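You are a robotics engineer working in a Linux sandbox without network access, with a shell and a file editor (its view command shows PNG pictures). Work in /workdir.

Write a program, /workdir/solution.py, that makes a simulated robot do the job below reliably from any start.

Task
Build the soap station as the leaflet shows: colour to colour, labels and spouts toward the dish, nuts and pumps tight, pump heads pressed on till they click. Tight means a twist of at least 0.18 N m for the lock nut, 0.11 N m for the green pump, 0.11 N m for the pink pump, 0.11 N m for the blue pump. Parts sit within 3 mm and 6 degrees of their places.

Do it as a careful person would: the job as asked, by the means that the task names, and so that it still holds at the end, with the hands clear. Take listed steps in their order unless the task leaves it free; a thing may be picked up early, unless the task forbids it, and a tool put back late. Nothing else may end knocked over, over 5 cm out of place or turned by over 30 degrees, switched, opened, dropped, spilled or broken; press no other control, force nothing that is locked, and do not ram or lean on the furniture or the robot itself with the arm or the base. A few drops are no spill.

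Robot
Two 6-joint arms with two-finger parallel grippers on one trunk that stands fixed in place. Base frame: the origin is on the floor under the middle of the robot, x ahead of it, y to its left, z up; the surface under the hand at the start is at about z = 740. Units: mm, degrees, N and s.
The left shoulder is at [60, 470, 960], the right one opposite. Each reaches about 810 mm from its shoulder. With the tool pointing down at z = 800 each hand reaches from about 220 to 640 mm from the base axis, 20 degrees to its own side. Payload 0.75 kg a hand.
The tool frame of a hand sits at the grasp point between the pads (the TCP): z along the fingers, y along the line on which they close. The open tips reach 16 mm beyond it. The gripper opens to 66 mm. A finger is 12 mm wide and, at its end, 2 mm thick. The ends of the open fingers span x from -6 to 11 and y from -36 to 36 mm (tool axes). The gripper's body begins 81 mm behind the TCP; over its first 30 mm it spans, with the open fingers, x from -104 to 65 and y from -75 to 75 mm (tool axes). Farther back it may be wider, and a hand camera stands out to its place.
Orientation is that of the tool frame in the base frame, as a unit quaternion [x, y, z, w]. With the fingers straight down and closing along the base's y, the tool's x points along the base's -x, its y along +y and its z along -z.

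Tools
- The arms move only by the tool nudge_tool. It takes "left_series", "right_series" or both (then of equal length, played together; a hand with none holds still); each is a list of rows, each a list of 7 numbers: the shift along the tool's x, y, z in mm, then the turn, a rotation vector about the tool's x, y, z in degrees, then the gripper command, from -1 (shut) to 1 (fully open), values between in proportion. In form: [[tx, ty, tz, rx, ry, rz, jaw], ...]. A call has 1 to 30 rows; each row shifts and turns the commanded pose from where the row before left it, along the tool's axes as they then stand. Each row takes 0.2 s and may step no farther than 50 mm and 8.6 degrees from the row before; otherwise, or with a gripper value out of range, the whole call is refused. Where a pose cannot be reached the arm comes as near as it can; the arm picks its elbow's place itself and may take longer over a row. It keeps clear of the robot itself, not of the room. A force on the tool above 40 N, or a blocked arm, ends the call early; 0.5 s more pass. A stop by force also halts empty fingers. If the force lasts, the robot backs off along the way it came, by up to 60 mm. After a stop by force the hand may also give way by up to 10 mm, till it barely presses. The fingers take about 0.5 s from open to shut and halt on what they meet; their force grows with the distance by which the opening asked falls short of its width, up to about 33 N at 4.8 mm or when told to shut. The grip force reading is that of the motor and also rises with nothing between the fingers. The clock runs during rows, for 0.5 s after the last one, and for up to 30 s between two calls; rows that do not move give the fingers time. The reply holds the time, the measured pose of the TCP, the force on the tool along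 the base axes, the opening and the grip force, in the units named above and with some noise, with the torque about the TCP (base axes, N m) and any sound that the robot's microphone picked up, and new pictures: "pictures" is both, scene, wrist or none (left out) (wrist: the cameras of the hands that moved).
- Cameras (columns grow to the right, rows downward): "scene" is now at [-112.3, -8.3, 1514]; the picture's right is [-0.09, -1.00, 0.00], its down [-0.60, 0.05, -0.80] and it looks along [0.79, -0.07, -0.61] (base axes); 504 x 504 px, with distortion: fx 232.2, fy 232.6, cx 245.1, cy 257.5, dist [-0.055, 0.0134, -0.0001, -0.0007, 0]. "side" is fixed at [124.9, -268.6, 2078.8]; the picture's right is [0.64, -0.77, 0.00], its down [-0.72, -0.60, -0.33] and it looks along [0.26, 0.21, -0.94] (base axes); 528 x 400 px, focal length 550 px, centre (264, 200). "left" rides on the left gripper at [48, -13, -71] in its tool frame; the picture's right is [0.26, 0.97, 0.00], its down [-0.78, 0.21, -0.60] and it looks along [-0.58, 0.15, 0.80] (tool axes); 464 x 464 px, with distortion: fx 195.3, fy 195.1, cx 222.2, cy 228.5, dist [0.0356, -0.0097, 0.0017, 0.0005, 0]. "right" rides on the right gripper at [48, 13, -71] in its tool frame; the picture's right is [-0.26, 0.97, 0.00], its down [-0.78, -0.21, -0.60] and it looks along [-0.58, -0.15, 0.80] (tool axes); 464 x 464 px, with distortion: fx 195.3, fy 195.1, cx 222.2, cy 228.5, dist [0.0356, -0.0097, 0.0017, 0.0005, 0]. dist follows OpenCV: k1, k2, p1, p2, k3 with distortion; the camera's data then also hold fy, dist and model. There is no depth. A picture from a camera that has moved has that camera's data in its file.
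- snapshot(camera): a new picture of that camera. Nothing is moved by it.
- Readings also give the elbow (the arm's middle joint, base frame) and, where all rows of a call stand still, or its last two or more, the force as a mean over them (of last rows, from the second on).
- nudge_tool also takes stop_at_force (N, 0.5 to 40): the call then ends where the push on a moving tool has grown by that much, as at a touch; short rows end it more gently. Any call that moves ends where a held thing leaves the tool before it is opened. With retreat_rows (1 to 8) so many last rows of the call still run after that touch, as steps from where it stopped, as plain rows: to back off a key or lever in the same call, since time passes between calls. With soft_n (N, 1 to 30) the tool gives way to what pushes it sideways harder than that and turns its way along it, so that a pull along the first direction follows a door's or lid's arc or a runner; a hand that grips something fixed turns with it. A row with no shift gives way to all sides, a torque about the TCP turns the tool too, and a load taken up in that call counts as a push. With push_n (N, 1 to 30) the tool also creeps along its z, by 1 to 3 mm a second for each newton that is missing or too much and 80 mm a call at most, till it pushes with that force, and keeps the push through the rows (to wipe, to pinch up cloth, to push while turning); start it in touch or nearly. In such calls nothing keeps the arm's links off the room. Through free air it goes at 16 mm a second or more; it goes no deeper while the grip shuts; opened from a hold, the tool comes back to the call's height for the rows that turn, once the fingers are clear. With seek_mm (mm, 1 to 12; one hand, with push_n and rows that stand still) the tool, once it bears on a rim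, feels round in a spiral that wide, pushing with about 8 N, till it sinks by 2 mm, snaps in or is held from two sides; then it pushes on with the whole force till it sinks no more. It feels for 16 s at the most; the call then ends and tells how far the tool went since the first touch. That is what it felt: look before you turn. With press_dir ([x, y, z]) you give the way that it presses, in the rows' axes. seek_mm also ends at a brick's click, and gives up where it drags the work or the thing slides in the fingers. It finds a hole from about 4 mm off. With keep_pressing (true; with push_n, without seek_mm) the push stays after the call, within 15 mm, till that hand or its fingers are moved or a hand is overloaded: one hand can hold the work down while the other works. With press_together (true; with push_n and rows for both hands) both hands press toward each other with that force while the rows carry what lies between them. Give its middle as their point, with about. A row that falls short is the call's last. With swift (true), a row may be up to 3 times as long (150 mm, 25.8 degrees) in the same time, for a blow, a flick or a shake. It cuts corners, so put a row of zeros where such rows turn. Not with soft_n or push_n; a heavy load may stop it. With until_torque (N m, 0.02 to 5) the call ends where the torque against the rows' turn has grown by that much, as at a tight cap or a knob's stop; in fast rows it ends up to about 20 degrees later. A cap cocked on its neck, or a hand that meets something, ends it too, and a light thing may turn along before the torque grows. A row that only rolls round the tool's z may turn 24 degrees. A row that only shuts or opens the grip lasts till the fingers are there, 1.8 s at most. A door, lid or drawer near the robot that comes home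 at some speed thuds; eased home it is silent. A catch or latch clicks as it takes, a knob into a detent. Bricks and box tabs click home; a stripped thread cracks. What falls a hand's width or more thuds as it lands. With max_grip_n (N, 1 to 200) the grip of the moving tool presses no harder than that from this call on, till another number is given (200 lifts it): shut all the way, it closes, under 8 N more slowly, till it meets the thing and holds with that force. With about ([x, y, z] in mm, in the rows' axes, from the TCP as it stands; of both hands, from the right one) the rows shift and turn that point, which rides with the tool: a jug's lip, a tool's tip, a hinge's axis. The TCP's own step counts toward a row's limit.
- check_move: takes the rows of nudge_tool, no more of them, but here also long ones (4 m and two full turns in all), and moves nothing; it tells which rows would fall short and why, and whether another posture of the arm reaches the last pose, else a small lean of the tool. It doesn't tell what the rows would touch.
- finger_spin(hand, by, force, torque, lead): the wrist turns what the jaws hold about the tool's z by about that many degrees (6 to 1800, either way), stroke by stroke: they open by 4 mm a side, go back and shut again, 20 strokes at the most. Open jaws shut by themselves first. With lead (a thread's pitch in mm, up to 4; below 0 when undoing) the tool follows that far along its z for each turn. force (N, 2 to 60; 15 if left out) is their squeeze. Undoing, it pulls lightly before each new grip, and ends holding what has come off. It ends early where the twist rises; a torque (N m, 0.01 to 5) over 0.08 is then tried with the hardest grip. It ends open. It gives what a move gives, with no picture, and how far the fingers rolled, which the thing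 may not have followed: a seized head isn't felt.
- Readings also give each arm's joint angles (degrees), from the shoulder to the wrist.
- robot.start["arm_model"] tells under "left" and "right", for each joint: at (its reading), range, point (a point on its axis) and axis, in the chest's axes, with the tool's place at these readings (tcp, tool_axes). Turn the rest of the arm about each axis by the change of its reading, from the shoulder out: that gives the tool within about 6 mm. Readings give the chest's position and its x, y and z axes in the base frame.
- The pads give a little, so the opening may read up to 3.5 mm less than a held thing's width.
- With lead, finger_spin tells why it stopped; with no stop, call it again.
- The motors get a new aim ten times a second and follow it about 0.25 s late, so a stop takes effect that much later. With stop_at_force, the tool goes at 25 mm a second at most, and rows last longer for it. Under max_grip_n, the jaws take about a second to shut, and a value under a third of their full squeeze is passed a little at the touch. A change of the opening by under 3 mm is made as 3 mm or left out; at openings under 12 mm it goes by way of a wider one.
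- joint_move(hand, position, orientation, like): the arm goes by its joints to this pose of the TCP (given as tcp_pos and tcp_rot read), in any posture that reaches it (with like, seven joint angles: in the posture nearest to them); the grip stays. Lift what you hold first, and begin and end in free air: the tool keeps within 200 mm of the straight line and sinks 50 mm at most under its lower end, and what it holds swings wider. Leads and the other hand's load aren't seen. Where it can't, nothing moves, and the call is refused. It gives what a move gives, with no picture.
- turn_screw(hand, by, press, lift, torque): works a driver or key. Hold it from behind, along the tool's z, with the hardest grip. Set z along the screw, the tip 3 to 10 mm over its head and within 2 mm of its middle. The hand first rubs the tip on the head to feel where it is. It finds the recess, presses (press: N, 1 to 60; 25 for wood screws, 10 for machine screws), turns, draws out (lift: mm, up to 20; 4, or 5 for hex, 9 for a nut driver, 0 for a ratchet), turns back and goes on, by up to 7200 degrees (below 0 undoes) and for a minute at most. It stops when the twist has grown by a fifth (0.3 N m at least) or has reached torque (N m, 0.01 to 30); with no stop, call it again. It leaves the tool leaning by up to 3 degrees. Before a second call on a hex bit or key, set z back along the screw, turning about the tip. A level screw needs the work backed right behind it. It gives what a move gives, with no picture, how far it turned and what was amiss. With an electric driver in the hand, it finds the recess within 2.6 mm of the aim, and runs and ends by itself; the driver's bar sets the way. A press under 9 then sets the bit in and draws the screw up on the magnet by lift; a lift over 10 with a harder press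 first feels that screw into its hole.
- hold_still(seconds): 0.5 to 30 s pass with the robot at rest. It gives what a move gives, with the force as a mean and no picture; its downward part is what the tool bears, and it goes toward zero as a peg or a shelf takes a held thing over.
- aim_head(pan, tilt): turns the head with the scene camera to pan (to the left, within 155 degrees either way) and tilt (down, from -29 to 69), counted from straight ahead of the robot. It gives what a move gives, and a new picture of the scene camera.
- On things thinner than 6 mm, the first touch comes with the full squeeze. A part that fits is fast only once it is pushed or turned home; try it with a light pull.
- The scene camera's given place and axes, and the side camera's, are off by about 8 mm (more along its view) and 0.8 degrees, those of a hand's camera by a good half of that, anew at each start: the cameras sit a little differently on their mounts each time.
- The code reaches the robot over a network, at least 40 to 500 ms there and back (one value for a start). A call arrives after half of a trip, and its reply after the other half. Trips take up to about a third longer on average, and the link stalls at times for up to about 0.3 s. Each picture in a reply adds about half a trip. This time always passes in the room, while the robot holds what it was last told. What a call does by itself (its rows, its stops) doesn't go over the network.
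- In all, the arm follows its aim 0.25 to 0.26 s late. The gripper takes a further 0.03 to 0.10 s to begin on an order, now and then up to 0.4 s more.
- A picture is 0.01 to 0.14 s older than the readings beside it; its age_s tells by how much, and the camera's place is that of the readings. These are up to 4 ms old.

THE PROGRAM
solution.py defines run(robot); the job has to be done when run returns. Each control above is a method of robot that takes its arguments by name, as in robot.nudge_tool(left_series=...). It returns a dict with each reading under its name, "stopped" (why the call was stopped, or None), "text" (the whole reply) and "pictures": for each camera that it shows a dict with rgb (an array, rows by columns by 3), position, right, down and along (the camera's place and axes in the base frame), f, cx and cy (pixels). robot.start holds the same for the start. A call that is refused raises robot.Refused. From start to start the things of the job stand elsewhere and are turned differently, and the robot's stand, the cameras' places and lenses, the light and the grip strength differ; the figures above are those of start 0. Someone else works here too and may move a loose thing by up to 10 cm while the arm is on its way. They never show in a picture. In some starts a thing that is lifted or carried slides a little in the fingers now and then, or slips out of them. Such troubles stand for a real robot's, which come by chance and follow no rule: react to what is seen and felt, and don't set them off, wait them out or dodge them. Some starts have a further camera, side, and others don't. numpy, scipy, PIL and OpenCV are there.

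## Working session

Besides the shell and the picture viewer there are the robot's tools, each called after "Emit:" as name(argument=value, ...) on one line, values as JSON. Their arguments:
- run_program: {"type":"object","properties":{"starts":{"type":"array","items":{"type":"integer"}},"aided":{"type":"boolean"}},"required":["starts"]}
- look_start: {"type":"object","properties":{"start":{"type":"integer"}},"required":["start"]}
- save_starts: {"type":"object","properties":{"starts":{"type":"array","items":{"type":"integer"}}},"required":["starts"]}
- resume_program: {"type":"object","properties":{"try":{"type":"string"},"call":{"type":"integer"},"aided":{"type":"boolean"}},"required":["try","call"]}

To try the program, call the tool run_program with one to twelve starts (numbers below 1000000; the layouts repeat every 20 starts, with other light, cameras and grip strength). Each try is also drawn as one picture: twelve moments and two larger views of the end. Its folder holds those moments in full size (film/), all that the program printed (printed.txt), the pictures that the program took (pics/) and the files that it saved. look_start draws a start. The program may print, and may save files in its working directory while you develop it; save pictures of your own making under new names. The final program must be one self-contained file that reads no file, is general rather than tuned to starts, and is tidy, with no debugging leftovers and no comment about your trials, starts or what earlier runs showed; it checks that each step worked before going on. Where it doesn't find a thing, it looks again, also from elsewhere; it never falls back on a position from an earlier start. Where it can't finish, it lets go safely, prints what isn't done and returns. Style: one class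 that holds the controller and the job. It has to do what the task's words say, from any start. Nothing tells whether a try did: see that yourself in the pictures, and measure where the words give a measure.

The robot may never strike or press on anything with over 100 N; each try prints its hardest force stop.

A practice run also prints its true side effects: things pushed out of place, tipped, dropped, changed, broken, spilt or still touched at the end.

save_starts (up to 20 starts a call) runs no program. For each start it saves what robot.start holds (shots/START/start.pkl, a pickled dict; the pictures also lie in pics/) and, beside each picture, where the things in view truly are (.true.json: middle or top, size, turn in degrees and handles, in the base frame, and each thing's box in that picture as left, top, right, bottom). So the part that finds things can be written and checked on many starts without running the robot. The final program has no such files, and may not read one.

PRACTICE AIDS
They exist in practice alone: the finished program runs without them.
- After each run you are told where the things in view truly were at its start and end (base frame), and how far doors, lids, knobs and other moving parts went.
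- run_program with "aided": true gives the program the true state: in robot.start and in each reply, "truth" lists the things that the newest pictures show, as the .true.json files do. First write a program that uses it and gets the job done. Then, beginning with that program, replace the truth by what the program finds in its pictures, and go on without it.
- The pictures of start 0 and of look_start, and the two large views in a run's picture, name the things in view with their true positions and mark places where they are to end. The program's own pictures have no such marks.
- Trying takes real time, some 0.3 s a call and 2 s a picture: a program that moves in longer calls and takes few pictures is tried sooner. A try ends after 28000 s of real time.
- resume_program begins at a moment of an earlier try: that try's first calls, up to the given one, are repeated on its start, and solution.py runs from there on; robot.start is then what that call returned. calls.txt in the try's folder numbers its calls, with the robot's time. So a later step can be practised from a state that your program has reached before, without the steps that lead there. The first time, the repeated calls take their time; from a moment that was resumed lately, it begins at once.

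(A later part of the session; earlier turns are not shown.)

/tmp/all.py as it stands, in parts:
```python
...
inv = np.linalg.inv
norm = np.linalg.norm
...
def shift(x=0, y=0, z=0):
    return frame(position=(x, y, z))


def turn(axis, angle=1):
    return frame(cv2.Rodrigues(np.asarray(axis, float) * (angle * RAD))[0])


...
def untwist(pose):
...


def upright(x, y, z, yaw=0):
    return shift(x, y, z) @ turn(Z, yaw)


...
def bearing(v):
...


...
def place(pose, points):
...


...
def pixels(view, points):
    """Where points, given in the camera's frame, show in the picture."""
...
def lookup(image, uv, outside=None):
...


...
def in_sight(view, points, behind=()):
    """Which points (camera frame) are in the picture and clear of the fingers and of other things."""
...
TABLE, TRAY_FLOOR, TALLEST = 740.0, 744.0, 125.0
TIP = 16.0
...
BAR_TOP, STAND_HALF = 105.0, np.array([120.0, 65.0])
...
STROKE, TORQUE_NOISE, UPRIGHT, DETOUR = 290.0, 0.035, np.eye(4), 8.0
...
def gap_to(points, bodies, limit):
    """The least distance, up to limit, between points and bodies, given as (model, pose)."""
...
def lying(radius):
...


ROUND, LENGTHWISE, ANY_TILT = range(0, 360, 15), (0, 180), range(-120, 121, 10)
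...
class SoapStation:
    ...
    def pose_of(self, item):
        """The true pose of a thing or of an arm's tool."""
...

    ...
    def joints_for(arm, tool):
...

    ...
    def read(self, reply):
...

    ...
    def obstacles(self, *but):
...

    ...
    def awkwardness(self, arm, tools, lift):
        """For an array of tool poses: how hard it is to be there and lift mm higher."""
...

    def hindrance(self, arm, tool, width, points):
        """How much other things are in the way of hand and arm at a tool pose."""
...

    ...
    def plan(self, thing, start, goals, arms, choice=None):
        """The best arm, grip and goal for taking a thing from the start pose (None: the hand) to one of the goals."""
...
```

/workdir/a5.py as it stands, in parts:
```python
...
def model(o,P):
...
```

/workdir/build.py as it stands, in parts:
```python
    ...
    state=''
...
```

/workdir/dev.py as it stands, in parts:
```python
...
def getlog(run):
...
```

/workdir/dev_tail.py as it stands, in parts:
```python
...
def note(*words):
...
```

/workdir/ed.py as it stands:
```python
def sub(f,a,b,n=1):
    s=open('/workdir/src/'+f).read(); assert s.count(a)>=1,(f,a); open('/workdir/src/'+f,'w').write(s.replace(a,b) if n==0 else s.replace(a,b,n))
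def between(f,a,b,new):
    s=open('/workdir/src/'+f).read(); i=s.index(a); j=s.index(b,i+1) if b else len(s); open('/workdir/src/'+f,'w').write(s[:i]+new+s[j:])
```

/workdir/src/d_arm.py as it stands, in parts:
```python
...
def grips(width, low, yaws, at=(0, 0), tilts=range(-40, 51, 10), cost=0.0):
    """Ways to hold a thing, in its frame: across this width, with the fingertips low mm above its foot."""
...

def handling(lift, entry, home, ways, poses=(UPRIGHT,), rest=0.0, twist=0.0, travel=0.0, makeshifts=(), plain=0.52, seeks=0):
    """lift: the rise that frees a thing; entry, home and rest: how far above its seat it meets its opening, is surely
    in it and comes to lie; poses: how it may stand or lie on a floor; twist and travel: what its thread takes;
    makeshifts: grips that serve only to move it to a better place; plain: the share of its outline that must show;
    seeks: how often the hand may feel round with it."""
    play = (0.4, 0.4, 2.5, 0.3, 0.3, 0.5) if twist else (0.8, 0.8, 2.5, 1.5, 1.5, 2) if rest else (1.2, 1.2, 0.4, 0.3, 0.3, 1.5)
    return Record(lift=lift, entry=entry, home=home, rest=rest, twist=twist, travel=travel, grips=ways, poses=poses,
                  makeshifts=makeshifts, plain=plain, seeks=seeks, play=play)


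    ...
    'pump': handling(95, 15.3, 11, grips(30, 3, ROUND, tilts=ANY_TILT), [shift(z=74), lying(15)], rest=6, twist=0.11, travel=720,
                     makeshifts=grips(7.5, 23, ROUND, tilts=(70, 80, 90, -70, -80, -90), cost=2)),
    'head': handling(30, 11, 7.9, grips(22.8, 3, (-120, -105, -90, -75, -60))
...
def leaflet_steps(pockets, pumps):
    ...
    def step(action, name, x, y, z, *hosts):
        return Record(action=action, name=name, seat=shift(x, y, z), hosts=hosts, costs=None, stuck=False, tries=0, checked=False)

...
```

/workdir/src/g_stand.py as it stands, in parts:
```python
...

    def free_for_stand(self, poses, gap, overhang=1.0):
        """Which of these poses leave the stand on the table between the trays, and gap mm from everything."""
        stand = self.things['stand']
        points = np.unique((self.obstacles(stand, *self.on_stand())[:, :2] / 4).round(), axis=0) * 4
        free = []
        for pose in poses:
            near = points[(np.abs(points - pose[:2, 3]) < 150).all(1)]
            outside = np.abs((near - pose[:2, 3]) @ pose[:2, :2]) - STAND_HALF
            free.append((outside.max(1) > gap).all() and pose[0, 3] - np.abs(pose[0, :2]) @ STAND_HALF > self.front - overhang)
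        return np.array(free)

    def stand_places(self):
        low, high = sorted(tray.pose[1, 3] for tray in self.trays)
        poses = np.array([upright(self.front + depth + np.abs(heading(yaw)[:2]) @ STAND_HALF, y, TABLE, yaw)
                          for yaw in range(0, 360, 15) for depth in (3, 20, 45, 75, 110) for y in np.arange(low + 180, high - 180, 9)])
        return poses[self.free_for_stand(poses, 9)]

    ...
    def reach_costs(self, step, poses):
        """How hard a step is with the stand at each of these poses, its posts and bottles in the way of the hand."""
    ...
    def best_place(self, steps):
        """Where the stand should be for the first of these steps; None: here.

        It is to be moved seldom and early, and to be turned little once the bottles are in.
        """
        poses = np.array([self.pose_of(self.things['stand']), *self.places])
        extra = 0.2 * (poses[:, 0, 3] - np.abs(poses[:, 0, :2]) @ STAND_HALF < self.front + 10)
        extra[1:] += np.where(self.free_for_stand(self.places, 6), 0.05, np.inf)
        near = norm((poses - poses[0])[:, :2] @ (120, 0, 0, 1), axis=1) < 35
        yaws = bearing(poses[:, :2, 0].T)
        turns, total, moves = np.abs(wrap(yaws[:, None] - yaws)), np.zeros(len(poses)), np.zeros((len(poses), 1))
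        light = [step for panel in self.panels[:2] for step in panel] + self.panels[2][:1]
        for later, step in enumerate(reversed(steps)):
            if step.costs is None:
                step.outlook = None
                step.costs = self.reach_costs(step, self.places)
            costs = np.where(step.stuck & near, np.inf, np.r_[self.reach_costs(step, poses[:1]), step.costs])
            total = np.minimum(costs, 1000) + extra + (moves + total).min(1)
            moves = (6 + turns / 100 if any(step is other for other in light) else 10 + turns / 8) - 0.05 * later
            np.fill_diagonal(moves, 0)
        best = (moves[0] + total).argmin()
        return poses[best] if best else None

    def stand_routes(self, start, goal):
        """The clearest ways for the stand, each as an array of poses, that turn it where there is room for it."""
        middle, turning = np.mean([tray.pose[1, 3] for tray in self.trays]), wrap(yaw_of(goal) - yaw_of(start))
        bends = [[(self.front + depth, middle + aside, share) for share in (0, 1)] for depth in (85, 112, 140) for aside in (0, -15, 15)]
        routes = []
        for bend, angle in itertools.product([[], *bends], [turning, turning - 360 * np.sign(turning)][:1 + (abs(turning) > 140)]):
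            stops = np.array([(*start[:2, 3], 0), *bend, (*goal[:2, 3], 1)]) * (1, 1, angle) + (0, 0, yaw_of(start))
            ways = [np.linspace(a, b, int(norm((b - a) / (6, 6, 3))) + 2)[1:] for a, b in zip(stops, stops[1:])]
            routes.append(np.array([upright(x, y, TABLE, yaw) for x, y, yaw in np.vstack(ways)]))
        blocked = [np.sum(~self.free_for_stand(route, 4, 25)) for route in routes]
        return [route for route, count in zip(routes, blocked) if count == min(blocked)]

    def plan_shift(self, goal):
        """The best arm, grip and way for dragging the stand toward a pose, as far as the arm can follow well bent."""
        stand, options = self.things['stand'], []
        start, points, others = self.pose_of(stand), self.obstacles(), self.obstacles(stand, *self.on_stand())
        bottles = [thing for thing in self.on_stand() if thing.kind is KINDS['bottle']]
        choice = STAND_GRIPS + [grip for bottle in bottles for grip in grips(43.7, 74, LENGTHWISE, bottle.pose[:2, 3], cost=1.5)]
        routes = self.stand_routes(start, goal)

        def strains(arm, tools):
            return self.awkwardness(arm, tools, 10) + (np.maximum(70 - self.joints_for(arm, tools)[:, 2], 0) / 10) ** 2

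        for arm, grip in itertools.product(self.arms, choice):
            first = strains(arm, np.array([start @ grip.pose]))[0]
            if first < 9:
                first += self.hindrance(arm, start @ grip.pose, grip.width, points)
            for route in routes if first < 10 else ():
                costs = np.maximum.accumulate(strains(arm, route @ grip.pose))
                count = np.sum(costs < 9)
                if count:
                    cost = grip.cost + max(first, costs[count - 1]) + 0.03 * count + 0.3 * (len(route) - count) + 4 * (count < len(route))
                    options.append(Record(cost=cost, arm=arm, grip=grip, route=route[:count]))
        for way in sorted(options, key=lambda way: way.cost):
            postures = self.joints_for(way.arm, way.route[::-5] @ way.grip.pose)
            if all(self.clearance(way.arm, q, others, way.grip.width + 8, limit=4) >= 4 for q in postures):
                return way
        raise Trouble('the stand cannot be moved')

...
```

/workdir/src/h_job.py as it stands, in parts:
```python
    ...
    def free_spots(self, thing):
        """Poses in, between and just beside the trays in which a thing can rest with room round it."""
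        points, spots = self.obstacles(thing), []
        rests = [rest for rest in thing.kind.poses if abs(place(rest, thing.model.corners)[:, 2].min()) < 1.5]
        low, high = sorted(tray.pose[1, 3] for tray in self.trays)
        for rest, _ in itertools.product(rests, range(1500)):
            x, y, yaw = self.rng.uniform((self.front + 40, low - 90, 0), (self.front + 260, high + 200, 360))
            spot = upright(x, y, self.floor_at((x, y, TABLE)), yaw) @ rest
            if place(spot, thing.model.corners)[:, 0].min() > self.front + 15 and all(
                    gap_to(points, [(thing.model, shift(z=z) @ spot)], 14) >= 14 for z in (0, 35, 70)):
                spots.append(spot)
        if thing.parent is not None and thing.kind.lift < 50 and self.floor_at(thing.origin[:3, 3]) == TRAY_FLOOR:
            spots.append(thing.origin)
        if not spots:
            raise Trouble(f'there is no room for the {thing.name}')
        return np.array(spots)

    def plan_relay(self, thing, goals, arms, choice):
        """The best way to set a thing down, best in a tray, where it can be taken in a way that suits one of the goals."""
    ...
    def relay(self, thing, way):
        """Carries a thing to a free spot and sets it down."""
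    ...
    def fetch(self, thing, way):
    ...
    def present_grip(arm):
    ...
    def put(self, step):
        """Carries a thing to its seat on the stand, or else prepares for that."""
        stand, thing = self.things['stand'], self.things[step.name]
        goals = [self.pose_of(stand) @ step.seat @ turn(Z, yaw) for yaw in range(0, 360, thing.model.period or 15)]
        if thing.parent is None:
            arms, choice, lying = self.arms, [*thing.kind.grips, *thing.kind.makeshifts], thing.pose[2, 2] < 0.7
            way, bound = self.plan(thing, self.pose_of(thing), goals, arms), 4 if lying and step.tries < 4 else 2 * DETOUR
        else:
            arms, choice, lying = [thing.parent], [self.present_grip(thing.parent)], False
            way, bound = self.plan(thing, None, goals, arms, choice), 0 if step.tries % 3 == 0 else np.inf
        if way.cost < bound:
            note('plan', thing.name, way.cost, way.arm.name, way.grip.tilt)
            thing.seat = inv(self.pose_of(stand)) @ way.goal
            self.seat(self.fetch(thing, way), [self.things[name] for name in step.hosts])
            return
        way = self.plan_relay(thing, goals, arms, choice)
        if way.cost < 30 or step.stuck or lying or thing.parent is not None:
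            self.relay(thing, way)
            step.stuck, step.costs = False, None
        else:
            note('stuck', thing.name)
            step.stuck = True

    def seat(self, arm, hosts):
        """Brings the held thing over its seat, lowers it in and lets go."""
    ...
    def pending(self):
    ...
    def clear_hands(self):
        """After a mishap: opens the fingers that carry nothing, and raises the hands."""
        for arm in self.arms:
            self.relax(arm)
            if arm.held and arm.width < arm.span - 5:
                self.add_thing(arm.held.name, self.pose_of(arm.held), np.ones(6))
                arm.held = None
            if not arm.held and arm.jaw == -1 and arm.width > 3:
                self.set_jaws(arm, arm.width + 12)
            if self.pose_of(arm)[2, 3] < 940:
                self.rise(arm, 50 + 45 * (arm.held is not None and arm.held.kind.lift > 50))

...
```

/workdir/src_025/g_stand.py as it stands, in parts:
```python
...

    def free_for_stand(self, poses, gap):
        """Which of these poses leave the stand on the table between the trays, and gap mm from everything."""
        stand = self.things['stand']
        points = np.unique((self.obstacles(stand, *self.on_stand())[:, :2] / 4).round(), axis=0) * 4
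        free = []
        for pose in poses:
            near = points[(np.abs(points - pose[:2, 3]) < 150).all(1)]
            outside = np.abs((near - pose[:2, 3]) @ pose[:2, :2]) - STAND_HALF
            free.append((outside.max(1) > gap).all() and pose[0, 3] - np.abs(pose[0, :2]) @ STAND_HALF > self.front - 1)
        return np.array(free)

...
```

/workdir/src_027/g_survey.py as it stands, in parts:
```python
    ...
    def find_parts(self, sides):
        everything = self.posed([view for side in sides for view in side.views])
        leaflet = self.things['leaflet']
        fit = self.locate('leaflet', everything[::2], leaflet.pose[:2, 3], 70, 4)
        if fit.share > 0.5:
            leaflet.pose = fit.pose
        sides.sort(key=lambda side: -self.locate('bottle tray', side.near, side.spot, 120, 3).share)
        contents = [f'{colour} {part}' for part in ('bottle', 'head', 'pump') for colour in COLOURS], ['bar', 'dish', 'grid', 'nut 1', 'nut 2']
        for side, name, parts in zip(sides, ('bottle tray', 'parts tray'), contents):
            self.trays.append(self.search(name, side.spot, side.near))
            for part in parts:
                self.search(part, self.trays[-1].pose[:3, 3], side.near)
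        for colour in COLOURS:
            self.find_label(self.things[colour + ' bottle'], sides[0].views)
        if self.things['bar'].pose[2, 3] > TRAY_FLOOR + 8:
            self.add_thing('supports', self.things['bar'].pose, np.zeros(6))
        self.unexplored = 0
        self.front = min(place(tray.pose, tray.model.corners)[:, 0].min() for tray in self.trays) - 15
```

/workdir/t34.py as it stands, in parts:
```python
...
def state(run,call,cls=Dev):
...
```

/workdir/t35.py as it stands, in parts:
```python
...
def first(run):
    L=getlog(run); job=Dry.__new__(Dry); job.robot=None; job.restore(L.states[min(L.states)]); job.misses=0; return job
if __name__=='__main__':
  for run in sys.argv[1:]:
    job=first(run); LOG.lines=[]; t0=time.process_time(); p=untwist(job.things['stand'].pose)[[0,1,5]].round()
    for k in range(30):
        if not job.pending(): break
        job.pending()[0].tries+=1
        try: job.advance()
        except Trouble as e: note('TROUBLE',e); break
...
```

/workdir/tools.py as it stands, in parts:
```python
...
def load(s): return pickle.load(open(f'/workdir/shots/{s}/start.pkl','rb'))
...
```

```bash
cd /workdir && cat > e1.py <<'EOF'
from ed import *
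sub('g_stand.py','(np.maximum(70 - self.joints_for(arm, tools)[:, 2], 0) / 10) ** 2','(np.maximum(66 - self.joints_for(arm, tools)[:, 2], 0) / 7) ** 2')
sub('g_stand.py','count = np.sum(costs < 9)','count = np.sum(costs < max(6, first + 0.5))')
sub('g_stand.py','overhang=1.0):','overhang=0.0):')
sub('g_stand.py','for depth in (3, 20, 45, 75, 110)','for depth in (10, 28, 50, 75, 105, 140)')
sub('g_stand.py','extra = 0.2 * (poses[:, 0, 3] - np.abs(poses[:, 0, :2]) @ STAND_HALF < self.front + 10)','extra = 0.3 * (poses[:, 0, 3] - np.abs(poses[:, 0, :2]) @ STAND_HALF < self.front + 20)')
sub('g_stand.py','for depth in (85, 112, 140)','for depth in (110, 138, 165)')
sub('g_stand.py','free_for_stand(route, 4, 25)','free_for_stand(route, 4)')
sub('g_stand.py','def free_for_stand(self, poses, gap, overhang=0.0):','def free_for_stand(self, poses, gap):')
sub('g_stand.py','> self.front - overhang)','> self.front)')
sub('g_stand.py','''        near = norm((poses - poses[0])[:, :2] @ (120, 0, 0, 1), axis=1) < 35
''','')
sub('g_stand.py','''            costs = np.where(step.stuck & near, np.inf, np.r_[self.reach_costs(step, poses[:1]), step.costs])
''','''            costs = np.r_[self.reach_costs(step, poses[:1]), step.costs]
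            for pose in step.stuck:
                costs[norm((poses - pose)[:, :2] @ (120, 0, 0, 1), axis=1) < 35] = np.inf
''')
sub('d_arm.py','stuck=False','stuck=[]')
sub('h_job.py','step.stuck, step.costs = False, None','step.stuck, step.costs = [], None')
sub('h_job.py','step.stuck = True','step.stuck.append(self.pose_of(stand))')
sub('h_job.py','self.rng.uniform((self.front + 40, low - 90, 0), (self.front + 260, high + 200, 360))','self.rng.uniform((self.front + 45, low - 90, 0), (self.front + 285, high + 200, 360))')
sub('h_job.py','[:, 0].min() > self.front + 15 and','[:, 0].min() > self.front + 30 and')
sub('g_survey.py','''        self.unexplored = 0
        self.front = min(place(tray.pose, tray.model.corners)[:, 0].min() for tray in self.trays) - 15
''','''        self.unexplored, self.front = 0, self.find_front(everything)

    def find_front(self, views):
        """How far ahead the table begins: at the plainest straight line that runs past the trays' near sides."""
        x, y = np.mean([tray.pose[:2, 3] for tray in self.trays], 0)
        xs, strength = x - np.arange(150.0, 200), np.zeros(50)
        spots = np.array([(ahead, y + aside, TABLE) for ahead in xs for aside in range(-250, 250, 5)])
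        for view in views:
            seen = place(inv(view.pose), spots)
            clear = in_sight(view, seen, []).reshape(len(xs), -1).all(0)
            colours = lookup(view.rgb, pixels(view, seen).reshape(len(xs), -1, 2))[:, clear]
            strength += norm(np.gradient(colours.sum(1), axis=0), axis=1)
        return xs[strength.argmax()]
''')
s=open('t35.py').read().replace("job.misses=0; return job","""job.misses=0
    job.front=job.trays[0].pose[0,3]-175; job.places=job.stand_places()
    for p in job.panels:
        for s in p: s.stuck=[]
    return job""").replace("for k in range(30):","for k in range(27):").replace("job.pending()[0].tries+=1","job.pending()[0].tries+=1\n        if job.pending()[0].tries>4: break")
open('t35.py','w').write(s)
EOF
python e1.py; (python t35.py 027_start163 027_start168 026_start140 027_start166 > /tmp/o1 2>&1 &  python t35.py 027_start171 026_start157 026_start153  027_start179 > /tmp/o2 2>&1; wait; cat /tmp/o1 /tmp/o2 | cut -c1-200)
```

```text
027_start163 [581.  72.  -1.] cpu 36 left 0
   drag dish [549. -26.   0.] -> [549. -26.   0.] l t30 w40 x-100 n18 b70..58 cost 3.6 
   drag green bottle [476.  28.  90.] -> [539.  51.  64.] l t30 w40 x-100 n35 b58..52 cost 17.0 
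   drag green bottle [476.  28.  90.] -> [476.  28.  90.] r t30 w59 x-117 n15 b70..70 cost 3.2 
   plan green bottle 14.901886232953284 left -50    tool q [24. 52. 88. 78.] [ 30. -49.  75. -84.] [ 28. -48.  78. -88.]
   screw green pump [48. 65. 30.  1. 83. -1.] 3.0 
   drag pink pump [494.  82.  90.] -> [494.  82.  90.] l t20 w43 x60 n10 b69..69 cost 2.6 
   relay green head 2.6332255267120424 left 0 [613.22 405.01 744.     0.     0.     7.23]    tool q [ 81.   3.  49. 120.] [ 46.   3.  67. 107.] [ 46.   3.  70. 107.]
027_start168 [597. 109. 124.] cpu 45 left 0
   drag dish [526.  27.   0.] -> [534.  90.  71.] l t40 w59 x-21 n30 b55..50 cost 21.2 
   drag dish [526.  27.   0.] -> [526.  27.   0.] l t30 w40 x-100 n36 b58..58 cost 4.8 
   drag green bottle [471. 126.  90.] -> [534. 120.  84.] l t30 w40 x-100 n45 b76..52 cost 15.0 
   drag green bottle [471. 126.  90.] -> [471. 126.  90.] l t20 w59 x3 n11 b60..60 cost 2.6 
   relay nut 2 16.513405899735808 right 40 [575.99  20.01 740.     0.     0.    28.94]    tool q [ 33. -19.  34.  40.] [34.  6. 29.  4.] [35.  6. 32.  4.]
   screw nut 1 [-50.  65.  31.  -2.  79.   2.] 3.0 
026_start140 [525.   3. 177.] cpu 46 left 0
   drag dish [447.  35.  90.] -> [492.  -1. 123.] r t30 w40 x100 n24 b71..53 cost 16.4 
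   drag dish [447.  35.  90.] -> [447.  35.  90.] r t30 w40 x-100 n15 b75..75 cost 3.7 
   relay green head 2.099786986020587 left 0 [574.61 355.2  744.     0.     0.    37.06]    tool q [ 85.  -1.  48. 114.] [59. -1. 61. 74.] [59. -1. 65. 74.]
027_start166 [475. 125.  87.] cpu 36 left 0
   drag dish [431.  62.   0.] -> [431.  62.   0.] l t-10 w59 x26 n47 b63..62 cost 3.3 
   drag green bottle [394. 125.  90.] -> [394. 125.  90.] l t10 w59 x-1 n52 b68..66 cost 3.0 
027_start171 [574.  82. -89.] cpu 57 left 0
   drag dish [535.  14.   0.] -> [543.  83. -24.] l t30 w40 x-100 n28 b58..50 cost 17.7 
   drag dish [535.  14.   0.] -> [535.  14.   0.] l t30 w40 x-100 n15 b69..69 cost 3.2 
   drag green bottle [480. 122.  90.] -> [543. 113.  81.] l t30 w40 x-100 n45 b72..52 cost 15.5 
   drag green bottle [480. 122.  90.] -> [480. 122.  90.] l t40 w59 x-21 n12 b59..59 cost 3.4 
   plan bar 6.259655843116617 right -40    tool q [ 93. -83.  20. -70.] [ 35.  33.  50. 124.] [ 31.  31.  55. 129.]
   stuck nut 2 
   drag nut 2 [531. 104.  60.] -> [531. 104.  60.] r t40 w59 x-118 n14 b62..62 cost 4.0 
   relay nut 2 5.2825638836690745 right 30 [483.67 -98.04 744.     0.     0.    -4.3 ]    tool q [ 47. -13.  36.  24.] [ 76. -38.  30.  69.] [ 76. -34.  33.  65.]
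   screw nut 1 [-49.  65.  31.   1.  82.   0.] 3.0 
   relay green pump 6.129165179193395 left 90 [478.07 568.09 755.   -52.7   78.36  52.7 ]    tool q [ 47.   1.  68. -42.] [ 85.   1.  48. -51.] [ 81.   1.  64. -51.]
026_start157 [563.  53.  73.] cpu 32 left 0
   drag dish [500. -36.   0.] -> [490.  35.   9.] r t30 w59 x-117 n35 b61..51 cost 15.5 
   drag green bottle [427.  81.  90.] -> [427.  81.  90.] r t30 w59 x-117 n43 b51..51 cost 8.3 
026_start153 [457. -48. 104.] cpu 33 left 0
   drag dish [347. -24. -90.] -> [347. -24. -90.] r t10 w59 x-26 n76 b46..46 cost 11.9 
027_start179 [ 445.   39. -172.] cpu 51 left 0
   drag dish [345.  36.  90.] -> [345.  36.  90.] l t30 w40 x100 n37 b79..72 cost 4.1 
   relay green pump 6.349978452673752 left 60 [494.93 331.01 759.   -41.91  82.74  41.91]    tool q [ 52.   4. 100.  49.] [ 88. -54.  53.  -6.] [ 88. -47.  62. -20.]
```

```bash
cd /workdir && cat > e1.py <<'EOF'
from ed import *
between('h_job.py','''        if thing.parent is None:
            arms, choice, lying''','    def seat(self','''        start, lying = None if thing.parent else thing.pose, thing.parent is None and thing.pose[2, 2] < 0.7
        if thing.parent is None:
            arms, choice = self.arms, [*thing.kind.grips, *thing.kind.makeshifts]
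            way, easy = self.plan(thing, start, goals, arms), 4 if lying else DETOUR
        else:
            arms, choice = [thing.parent], [self.present_grip(thing.parent)]
            way, easy = self.plan(thing, start, goals, arms, choice), 0 if step.tries % 3 == 0 else np.inf
        detour = self.plan_relay(thing, goals, arms, choice) if way.cost >= easy else Record(cost=np.inf)
        if way.cost < min(detour.cost + 1 - 4 * lying * (step.tries < 4), np.inf if thing.parent else 2 * DETOUR) and easy:
            note('plan', thing.name, way.cost, way.arm.name, way.grip.tilt)
            thing.seat = inv(self.pose_of(stand)) @ way.goal
            self.seat(self.fetch(thing, way), [self.things[name] for name in step.hosts])
        elif detour.cost < 30 or step.stuck or lying or thing.parent:
            self.relay(thing, detour)
            step.stuck, step.costs = [], None
        else:
            note('stuck', thing.name)
            step.stuck.append(self.pose_of(stand))

''')
EOF
python e1.py; cat > t36.py <<'EOF'
from t34 import *
run=sys.argv[1]; L=getlog(run); job=state(run,min(L.states)); T=job.things
pump=T['green pump']; tray=job.trays[0]; print(untwist(pump.pose),untwist(tray.pose))
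for n in list(T):
    if n.endswith('bottle') or n.endswith('pump') and T[n] is not pump or n in('dish','grid','bar','nut 1','nut 2'): del T[n]
T['stand'].pose=upright(tray.pose[0,3]-100,tray.pose[1,3]-270,740,90)
def sideways(width,z,depth,tilts,cost):
    return [Record(pose=upright(0,0,z,yaw)@turn(Y,180-tilt)@shift(z=depth-TIP),width=width,tilt=tilt,cost=cost) for yaw in ROUND for tilt in tilts]
A=list(pump.kind.grips); B=list(pump.kind.makeshifts)
B2=sideways(7.5,33,5,(50,60,70,80,90,100,110,120,130,-50,-60,-70,-80,-90,-100,-110,-120,-130),2)
C=[g for z in (-25,-58) for g in sideways(5,z,5,(50,70,90,110,130,-50,-70,-90,-110,-130),3)]
D=[Record(pose=upright(0,0,9.2,yaw)@turn(Y,90)@turn(Z,s)@shift(z=-9-TIP),width=18.4,tilt=90,cost=3) for yaw in range(0,360,10) for s in (-90,90)]
rng=np.random.default_rng(1); pts=job.obstacles(pump); res=[]
def feasible(choice):
    best=np.inf
    for arm in job.arms[:1]:
        tools=pump.pose@np.array([g.pose for g in choice]); c=job.awkwardness(arm,tools,30)
        for k in np.argsort(c):
            if c[k]>=min(best,10): break
            best=min(best,c[k]+job.hindrance(arm,tools[k],choice[k].width,pts))
    return best
while len(res)<50:
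    pump.pose=tray.pose@upright(rng.uniform(-75,5),rng.uniform(-75,75),4,rng.uniform(0,360))@lying(15)@shift(z=-9)
    if gap_to(pts,[(pump.model,pump.pose)],3)<0: continue
    r=[feasible(c) for c in (A,B,B2,C,D)]; res.append(r)
    if min(r[:2])>10 and min(r)>7: print(place(inv(tray.pose)@pump.pose,9*Z)[:2].round(),round(bearing(pump.pose[:3,2])),np.round(r,1))
res=np.array(res)<10; print(res.mean(0),'old',res[:,:2].any(1).mean(),'+B2',res[:,:3].any(1).mean(),'+tube',res[:,[0,1,3]].any(1).mean(),'+faces',res[:,[0,1,4]].any(1).mean(),'all',res.any(1).mean())
EOF
(python t36.py 027_start179 > /tmp/o1 2>&1 &  python t36.py 027_start171 > /tmp/o2 2>&1; wait; cat /tmp/o1 /tmp/o2 | cut -c1-200)
```

```text
[417.65 307.58 759.    54.95  77.31 -54.95] [427.23 322.32 740.     0.     0.     0.05]
[-49.  43.] 109 [inf inf inf inf inf]
[0.38 0.5  0.64 0.84 0.38] old 0.68 +B2 0.74 +tube 0.96 +faces 0.76 all 0.98
[581.6  364.32 759.   -26.35  87.17  26.35] [579.56 370.91 740.     0.     0.    -0.22]
[-49.  43.] 109 [inf inf inf inf inf]
[-28. -36.] -58 [inf inf inf inf inf]
[-12. -46.] -71 [ inf  inf  inf  inf 11.9]
[-17.  50.] 101 [inf inf inf inf 7.4]
[ -8. -66.] -63 [inf inf inf inf inf]
[-35.  43.] 106 [inf inf inf inf inf]
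[-13.   4.] 53 [inf inf  9. inf inf]
[-15.  -9.] 75 [inf inf inf inf inf]
[0.1  0.34 0.38 0.7  0.28] old 0.44 +B2 0.48 +tube 0.84 +faces 0.6 all 0.88
```

```bash
cd /workdir && cat > e1.py <<'EOF'
from ed import *
between('h_job.py','''        start, lying = None if thing.parent''','''            note('plan', thing.name''','''        if thing.parent is None:
            arms, choice, lying = self.arms, [*thing.kind.grips, *thing.kind.makeshifts], thing.pose[2, 2] < 0.7
            way = self.plan(thing, thing.pose, goals, arms)
        else:
            arms, choice, lying = [thing.parent], [self.present_grip(thing.parent)], False
            way = self.plan(thing, None, goals, arms, choice) if step.tries % 3 else Record(cost=np.inf)
        detour = self.plan_relay(thing, goals, arms, choice) if way.cost > (4 if lying else DETOUR) else Record(cost=np.inf)
        if way.cost < min(detour.cost + (-3 if lying and step.tries < 4 else 1), 2 * DETOUR):
''')
sub('d_arm.py','''def handling(''','''def stalk_grips(width, height, cost):
    """Ways to hold a thin round part of a thing from the side, this far along its axis."""
    return [Record(pose=upright(0, 0, height, yaw) @ turn(Y, 180 - tilt) @ shift(z=5 - TIP), width=width, tilt=tilt, cost=cost)
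            for yaw in ROUND for side in (-1, 1) for tilt in side * np.arange(50, 131, 20)]


def handling(''')
sub('d_arm.py','makeshifts=grips(7.5, 23, ROUND, tilts=(70, 80, 90, -70, -80, -90), cost=2))','makeshifts=stalk_grips(7.5, 33, 2) + stalk_grips(5, -25, 3) + stalk_grips(5, -58, 3.5))')
sub('h_job.py','arm.width < arm.span - 5:','arm.width < max(arm.span - 5, arm.span / 3):')
EOF
python e1.py; sed -n '/def put/,/def seat/p' src/h_job.py; (python t35.py 027_start163 027_start161 027_start162  > /tmp/o1 2>&1 &  python t35.py 027_start171   027_start179 > /tmp/o2 2>&1; wait; cat /tmp/o1 /tmp/o2 | cut -c1-200)
```

```text
    def put(self, step):
        """Carries a thing to its seat on the stand, or else prepares for that."""
        stand, thing = self.things['stand'], self.things[step.name]
        goals = [self.pose_of(stand) @ step.seat @ turn(Z, yaw) for yaw in range(0, 360, thing.model.period or 15)]
        if thing.parent is None:
            arms, choice, lying = self.arms, [*thing.kind.grips, *thing.kind.makeshifts], thing.pose[2, 2] < 0.7
            way = self.plan(thing, thing.pose, goals, arms)
        else:
            arms, choice, lying = [thing.parent], [self.present_grip(thing.parent)], False
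            way = self.plan(thing, None, goals, arms, choice) if step.tries % 3 else Record(cost=np.inf)
        detour = self.plan_relay(thing, goals, arms, choice) if way.cost > (4 if lying else DETOUR) else Record(cost=np.inf)
        if way.cost < min(detour.cost + (-3 if lying and step.tries < 4 else 1), 2 * DETOUR):
            note('plan', thing.name, way.cost, way.arm.name, way.grip.tilt)
            thing.seat = inv(self.pose_of(stand)) @ way.goal
            self.seat(self.fetch(thing, way), [self.things[name] for name in step.hosts])
        elif detour.cost < 30 or step.stuck or lying or thing.parent:
            self.relay(thing, detour)
            step.stuck, step.costs = [], None
        else:
            note('stuck', thing.name)
            step.stuck.append(self.pose_of(stand))

    def seat(self, arm, hosts):
027_start163 [581.  72.  -1.] cpu 45 left 0
   drag dish [549. -26.   0.] -> [549. -26.   0.] l t30 w40 x-100 n18 b70..58 cost 3.6 
   drag green bottle [476.  28.  90.] -> [539.  51.  64.] l t30 w40 x-100 n35 b58..52 cost 17.0 
   drag green bottle [476.  28.  90.] -> [476.  28.  90.] r t30 w59 x-117 n15 b70..70 cost 3.2 
   relay green bottle 2.8974986219857155 left 10 [469.15 490.52 740.     0.     0.   -55.9 ]    tool q [43.  1. 67. 10.] [102.   3.  41.  -1.] [99.  3. 48. -1.]
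   screw green pump [48. 65. 30.  1. 83. -1.] 3.0 
   drag pink pump [494.  82.  90.] -> [494.  82.  90.] l t20 w43 x60 n10 b69..69 cost 2.6 
   relay green head 4.675431357701967 left 0 [610.16 361.19 744.     0.     0.    39.37]    tool q [ 81.   3.  49. 120.] [44.  3. 68. 70.] [44.  3. 71. 70.]
027_start161 [407.  55. -34.] cpu 27 left 0
   drag dish [344.  67.  90.] -> [344.  67.  90.] l t0 w59 x-28 n53 b66..58 cost 3.7 
027_start162 [484.  84.  13.] cpu 34 left 0
   drag grid [392.  74.  90.] -> [392.  74.  90.] l t10 w59 x-1 n45 b60..58 cost 3.5 
   relay blue pump 2.6078731765040732 left -90 [536.43 399.95 759.   -58.1   75.74  58.1 ]    tool q [ 68.  -1.  56. -63.] [75. -1. 52. 96.] [70. -1. 67. 96.]
027_start171 [574.  82. -89.] cpu 56 left 0
   drag dish [535.  14.   0.] -> [543.  83. -24.] l t30 w40 x-100 n28 b58..50 cost 17.7 
   drag dish [535.  14.   0.] -> [535.  14.   0.] l t30 w40 x-100 n15 b69..69 cost 3.2 
   drag green bottle [480. 122.  90.] -> [543. 113.  81.] l t30 w40 x-100 n45 b72..52 cost 15.5 
   drag green bottle [480. 122.  90.] -> [480. 122.  90.] l t40 w59 x-21 n12 b59..59 cost 3.4 
   plan bar 6.259655843116617 right -40    tool q [ 93. -83.  20. -70.] [ 35.  33.  50. 124.] [ 31.  31.  55. 129.]
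   stuck nut 2 
   drag nut 2 [531. 104.  60.] -> [531. 104.  60.] r t40 w59 x-118 n14 b62..62 cost 4.0 
   relay nut 2 5.2825638836690745 right 30 [483.67 -98.04 744.     0.     0.    -4.3 ]    tool q [ 47. -13.  36.  24.] [ 76. -38.  30.  69.] [ 76. -34.  33.  65.]
   screw nut 1 [-49.  65.  31.   1.  82.   0.] 3.0 
   relay green pump 6.136928935577794 left 90 [478.07 568.09 755.   -52.7   78.36  52.7 ]    tool q [ 47.   1.  68. -42.] [ 85.   1.  49. -51.] [ 81.   1.  64. -51.]
027_start179 [ 445.   39. -172.] cpu 55 left 0
   drag dish [345.  36.  90.] -> [345.  36.  90.] l t30 w40 x100 n37 b79..72 cost 4.1 
   relay green pump 6.200415898572907 left 50 [494.93 331.01 759.   -41.91  82.74  41.91]    tool q [ 50.  15. 101.  37.] [ 67. -39.  74. -28.] [ 67. -37.  84. -36.]
```

```bash
cd /workdir && python - <<'EOF'
import glob,json,collections
C=collections.defaultdict(list)
for f in glob.glob('shots/*/pics/*.true.json'):
    d=json.load(open(f)); d=d if isinstance(d,list) else d.get('things',d)
    for t in d: C[t['name']].append((int(f.split('/')[1]),[round(x) for x in t['centre']],t.get('size')))
for n,v in C.items(): print(n,len(v), '' if len({a for a,*_ in v})>15 else sorted({(a,tuple(b)) for a,b,c in v})[:6])
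EOF
cat full.py; python build.py full.py
```

```text
soap station stand 80 
drip dish 80 
drip grid 80 
lock bar 80 
green pump bottle 80 
pink pump bottle 80 
blue pump bottle 80 
lock nut 160 
green pump 80 
green pump head 80 
pink pump 80 
pink pump head 80 
blue pump 80 
blue pump head 80 
pump bottle tray 68 
soap stand tray 12 [(6, (476, -125, 748)), (8, (576, -175, 748)), (16, (426, -125, 748))]
def experiment(s): s.work()
2202 lines
```

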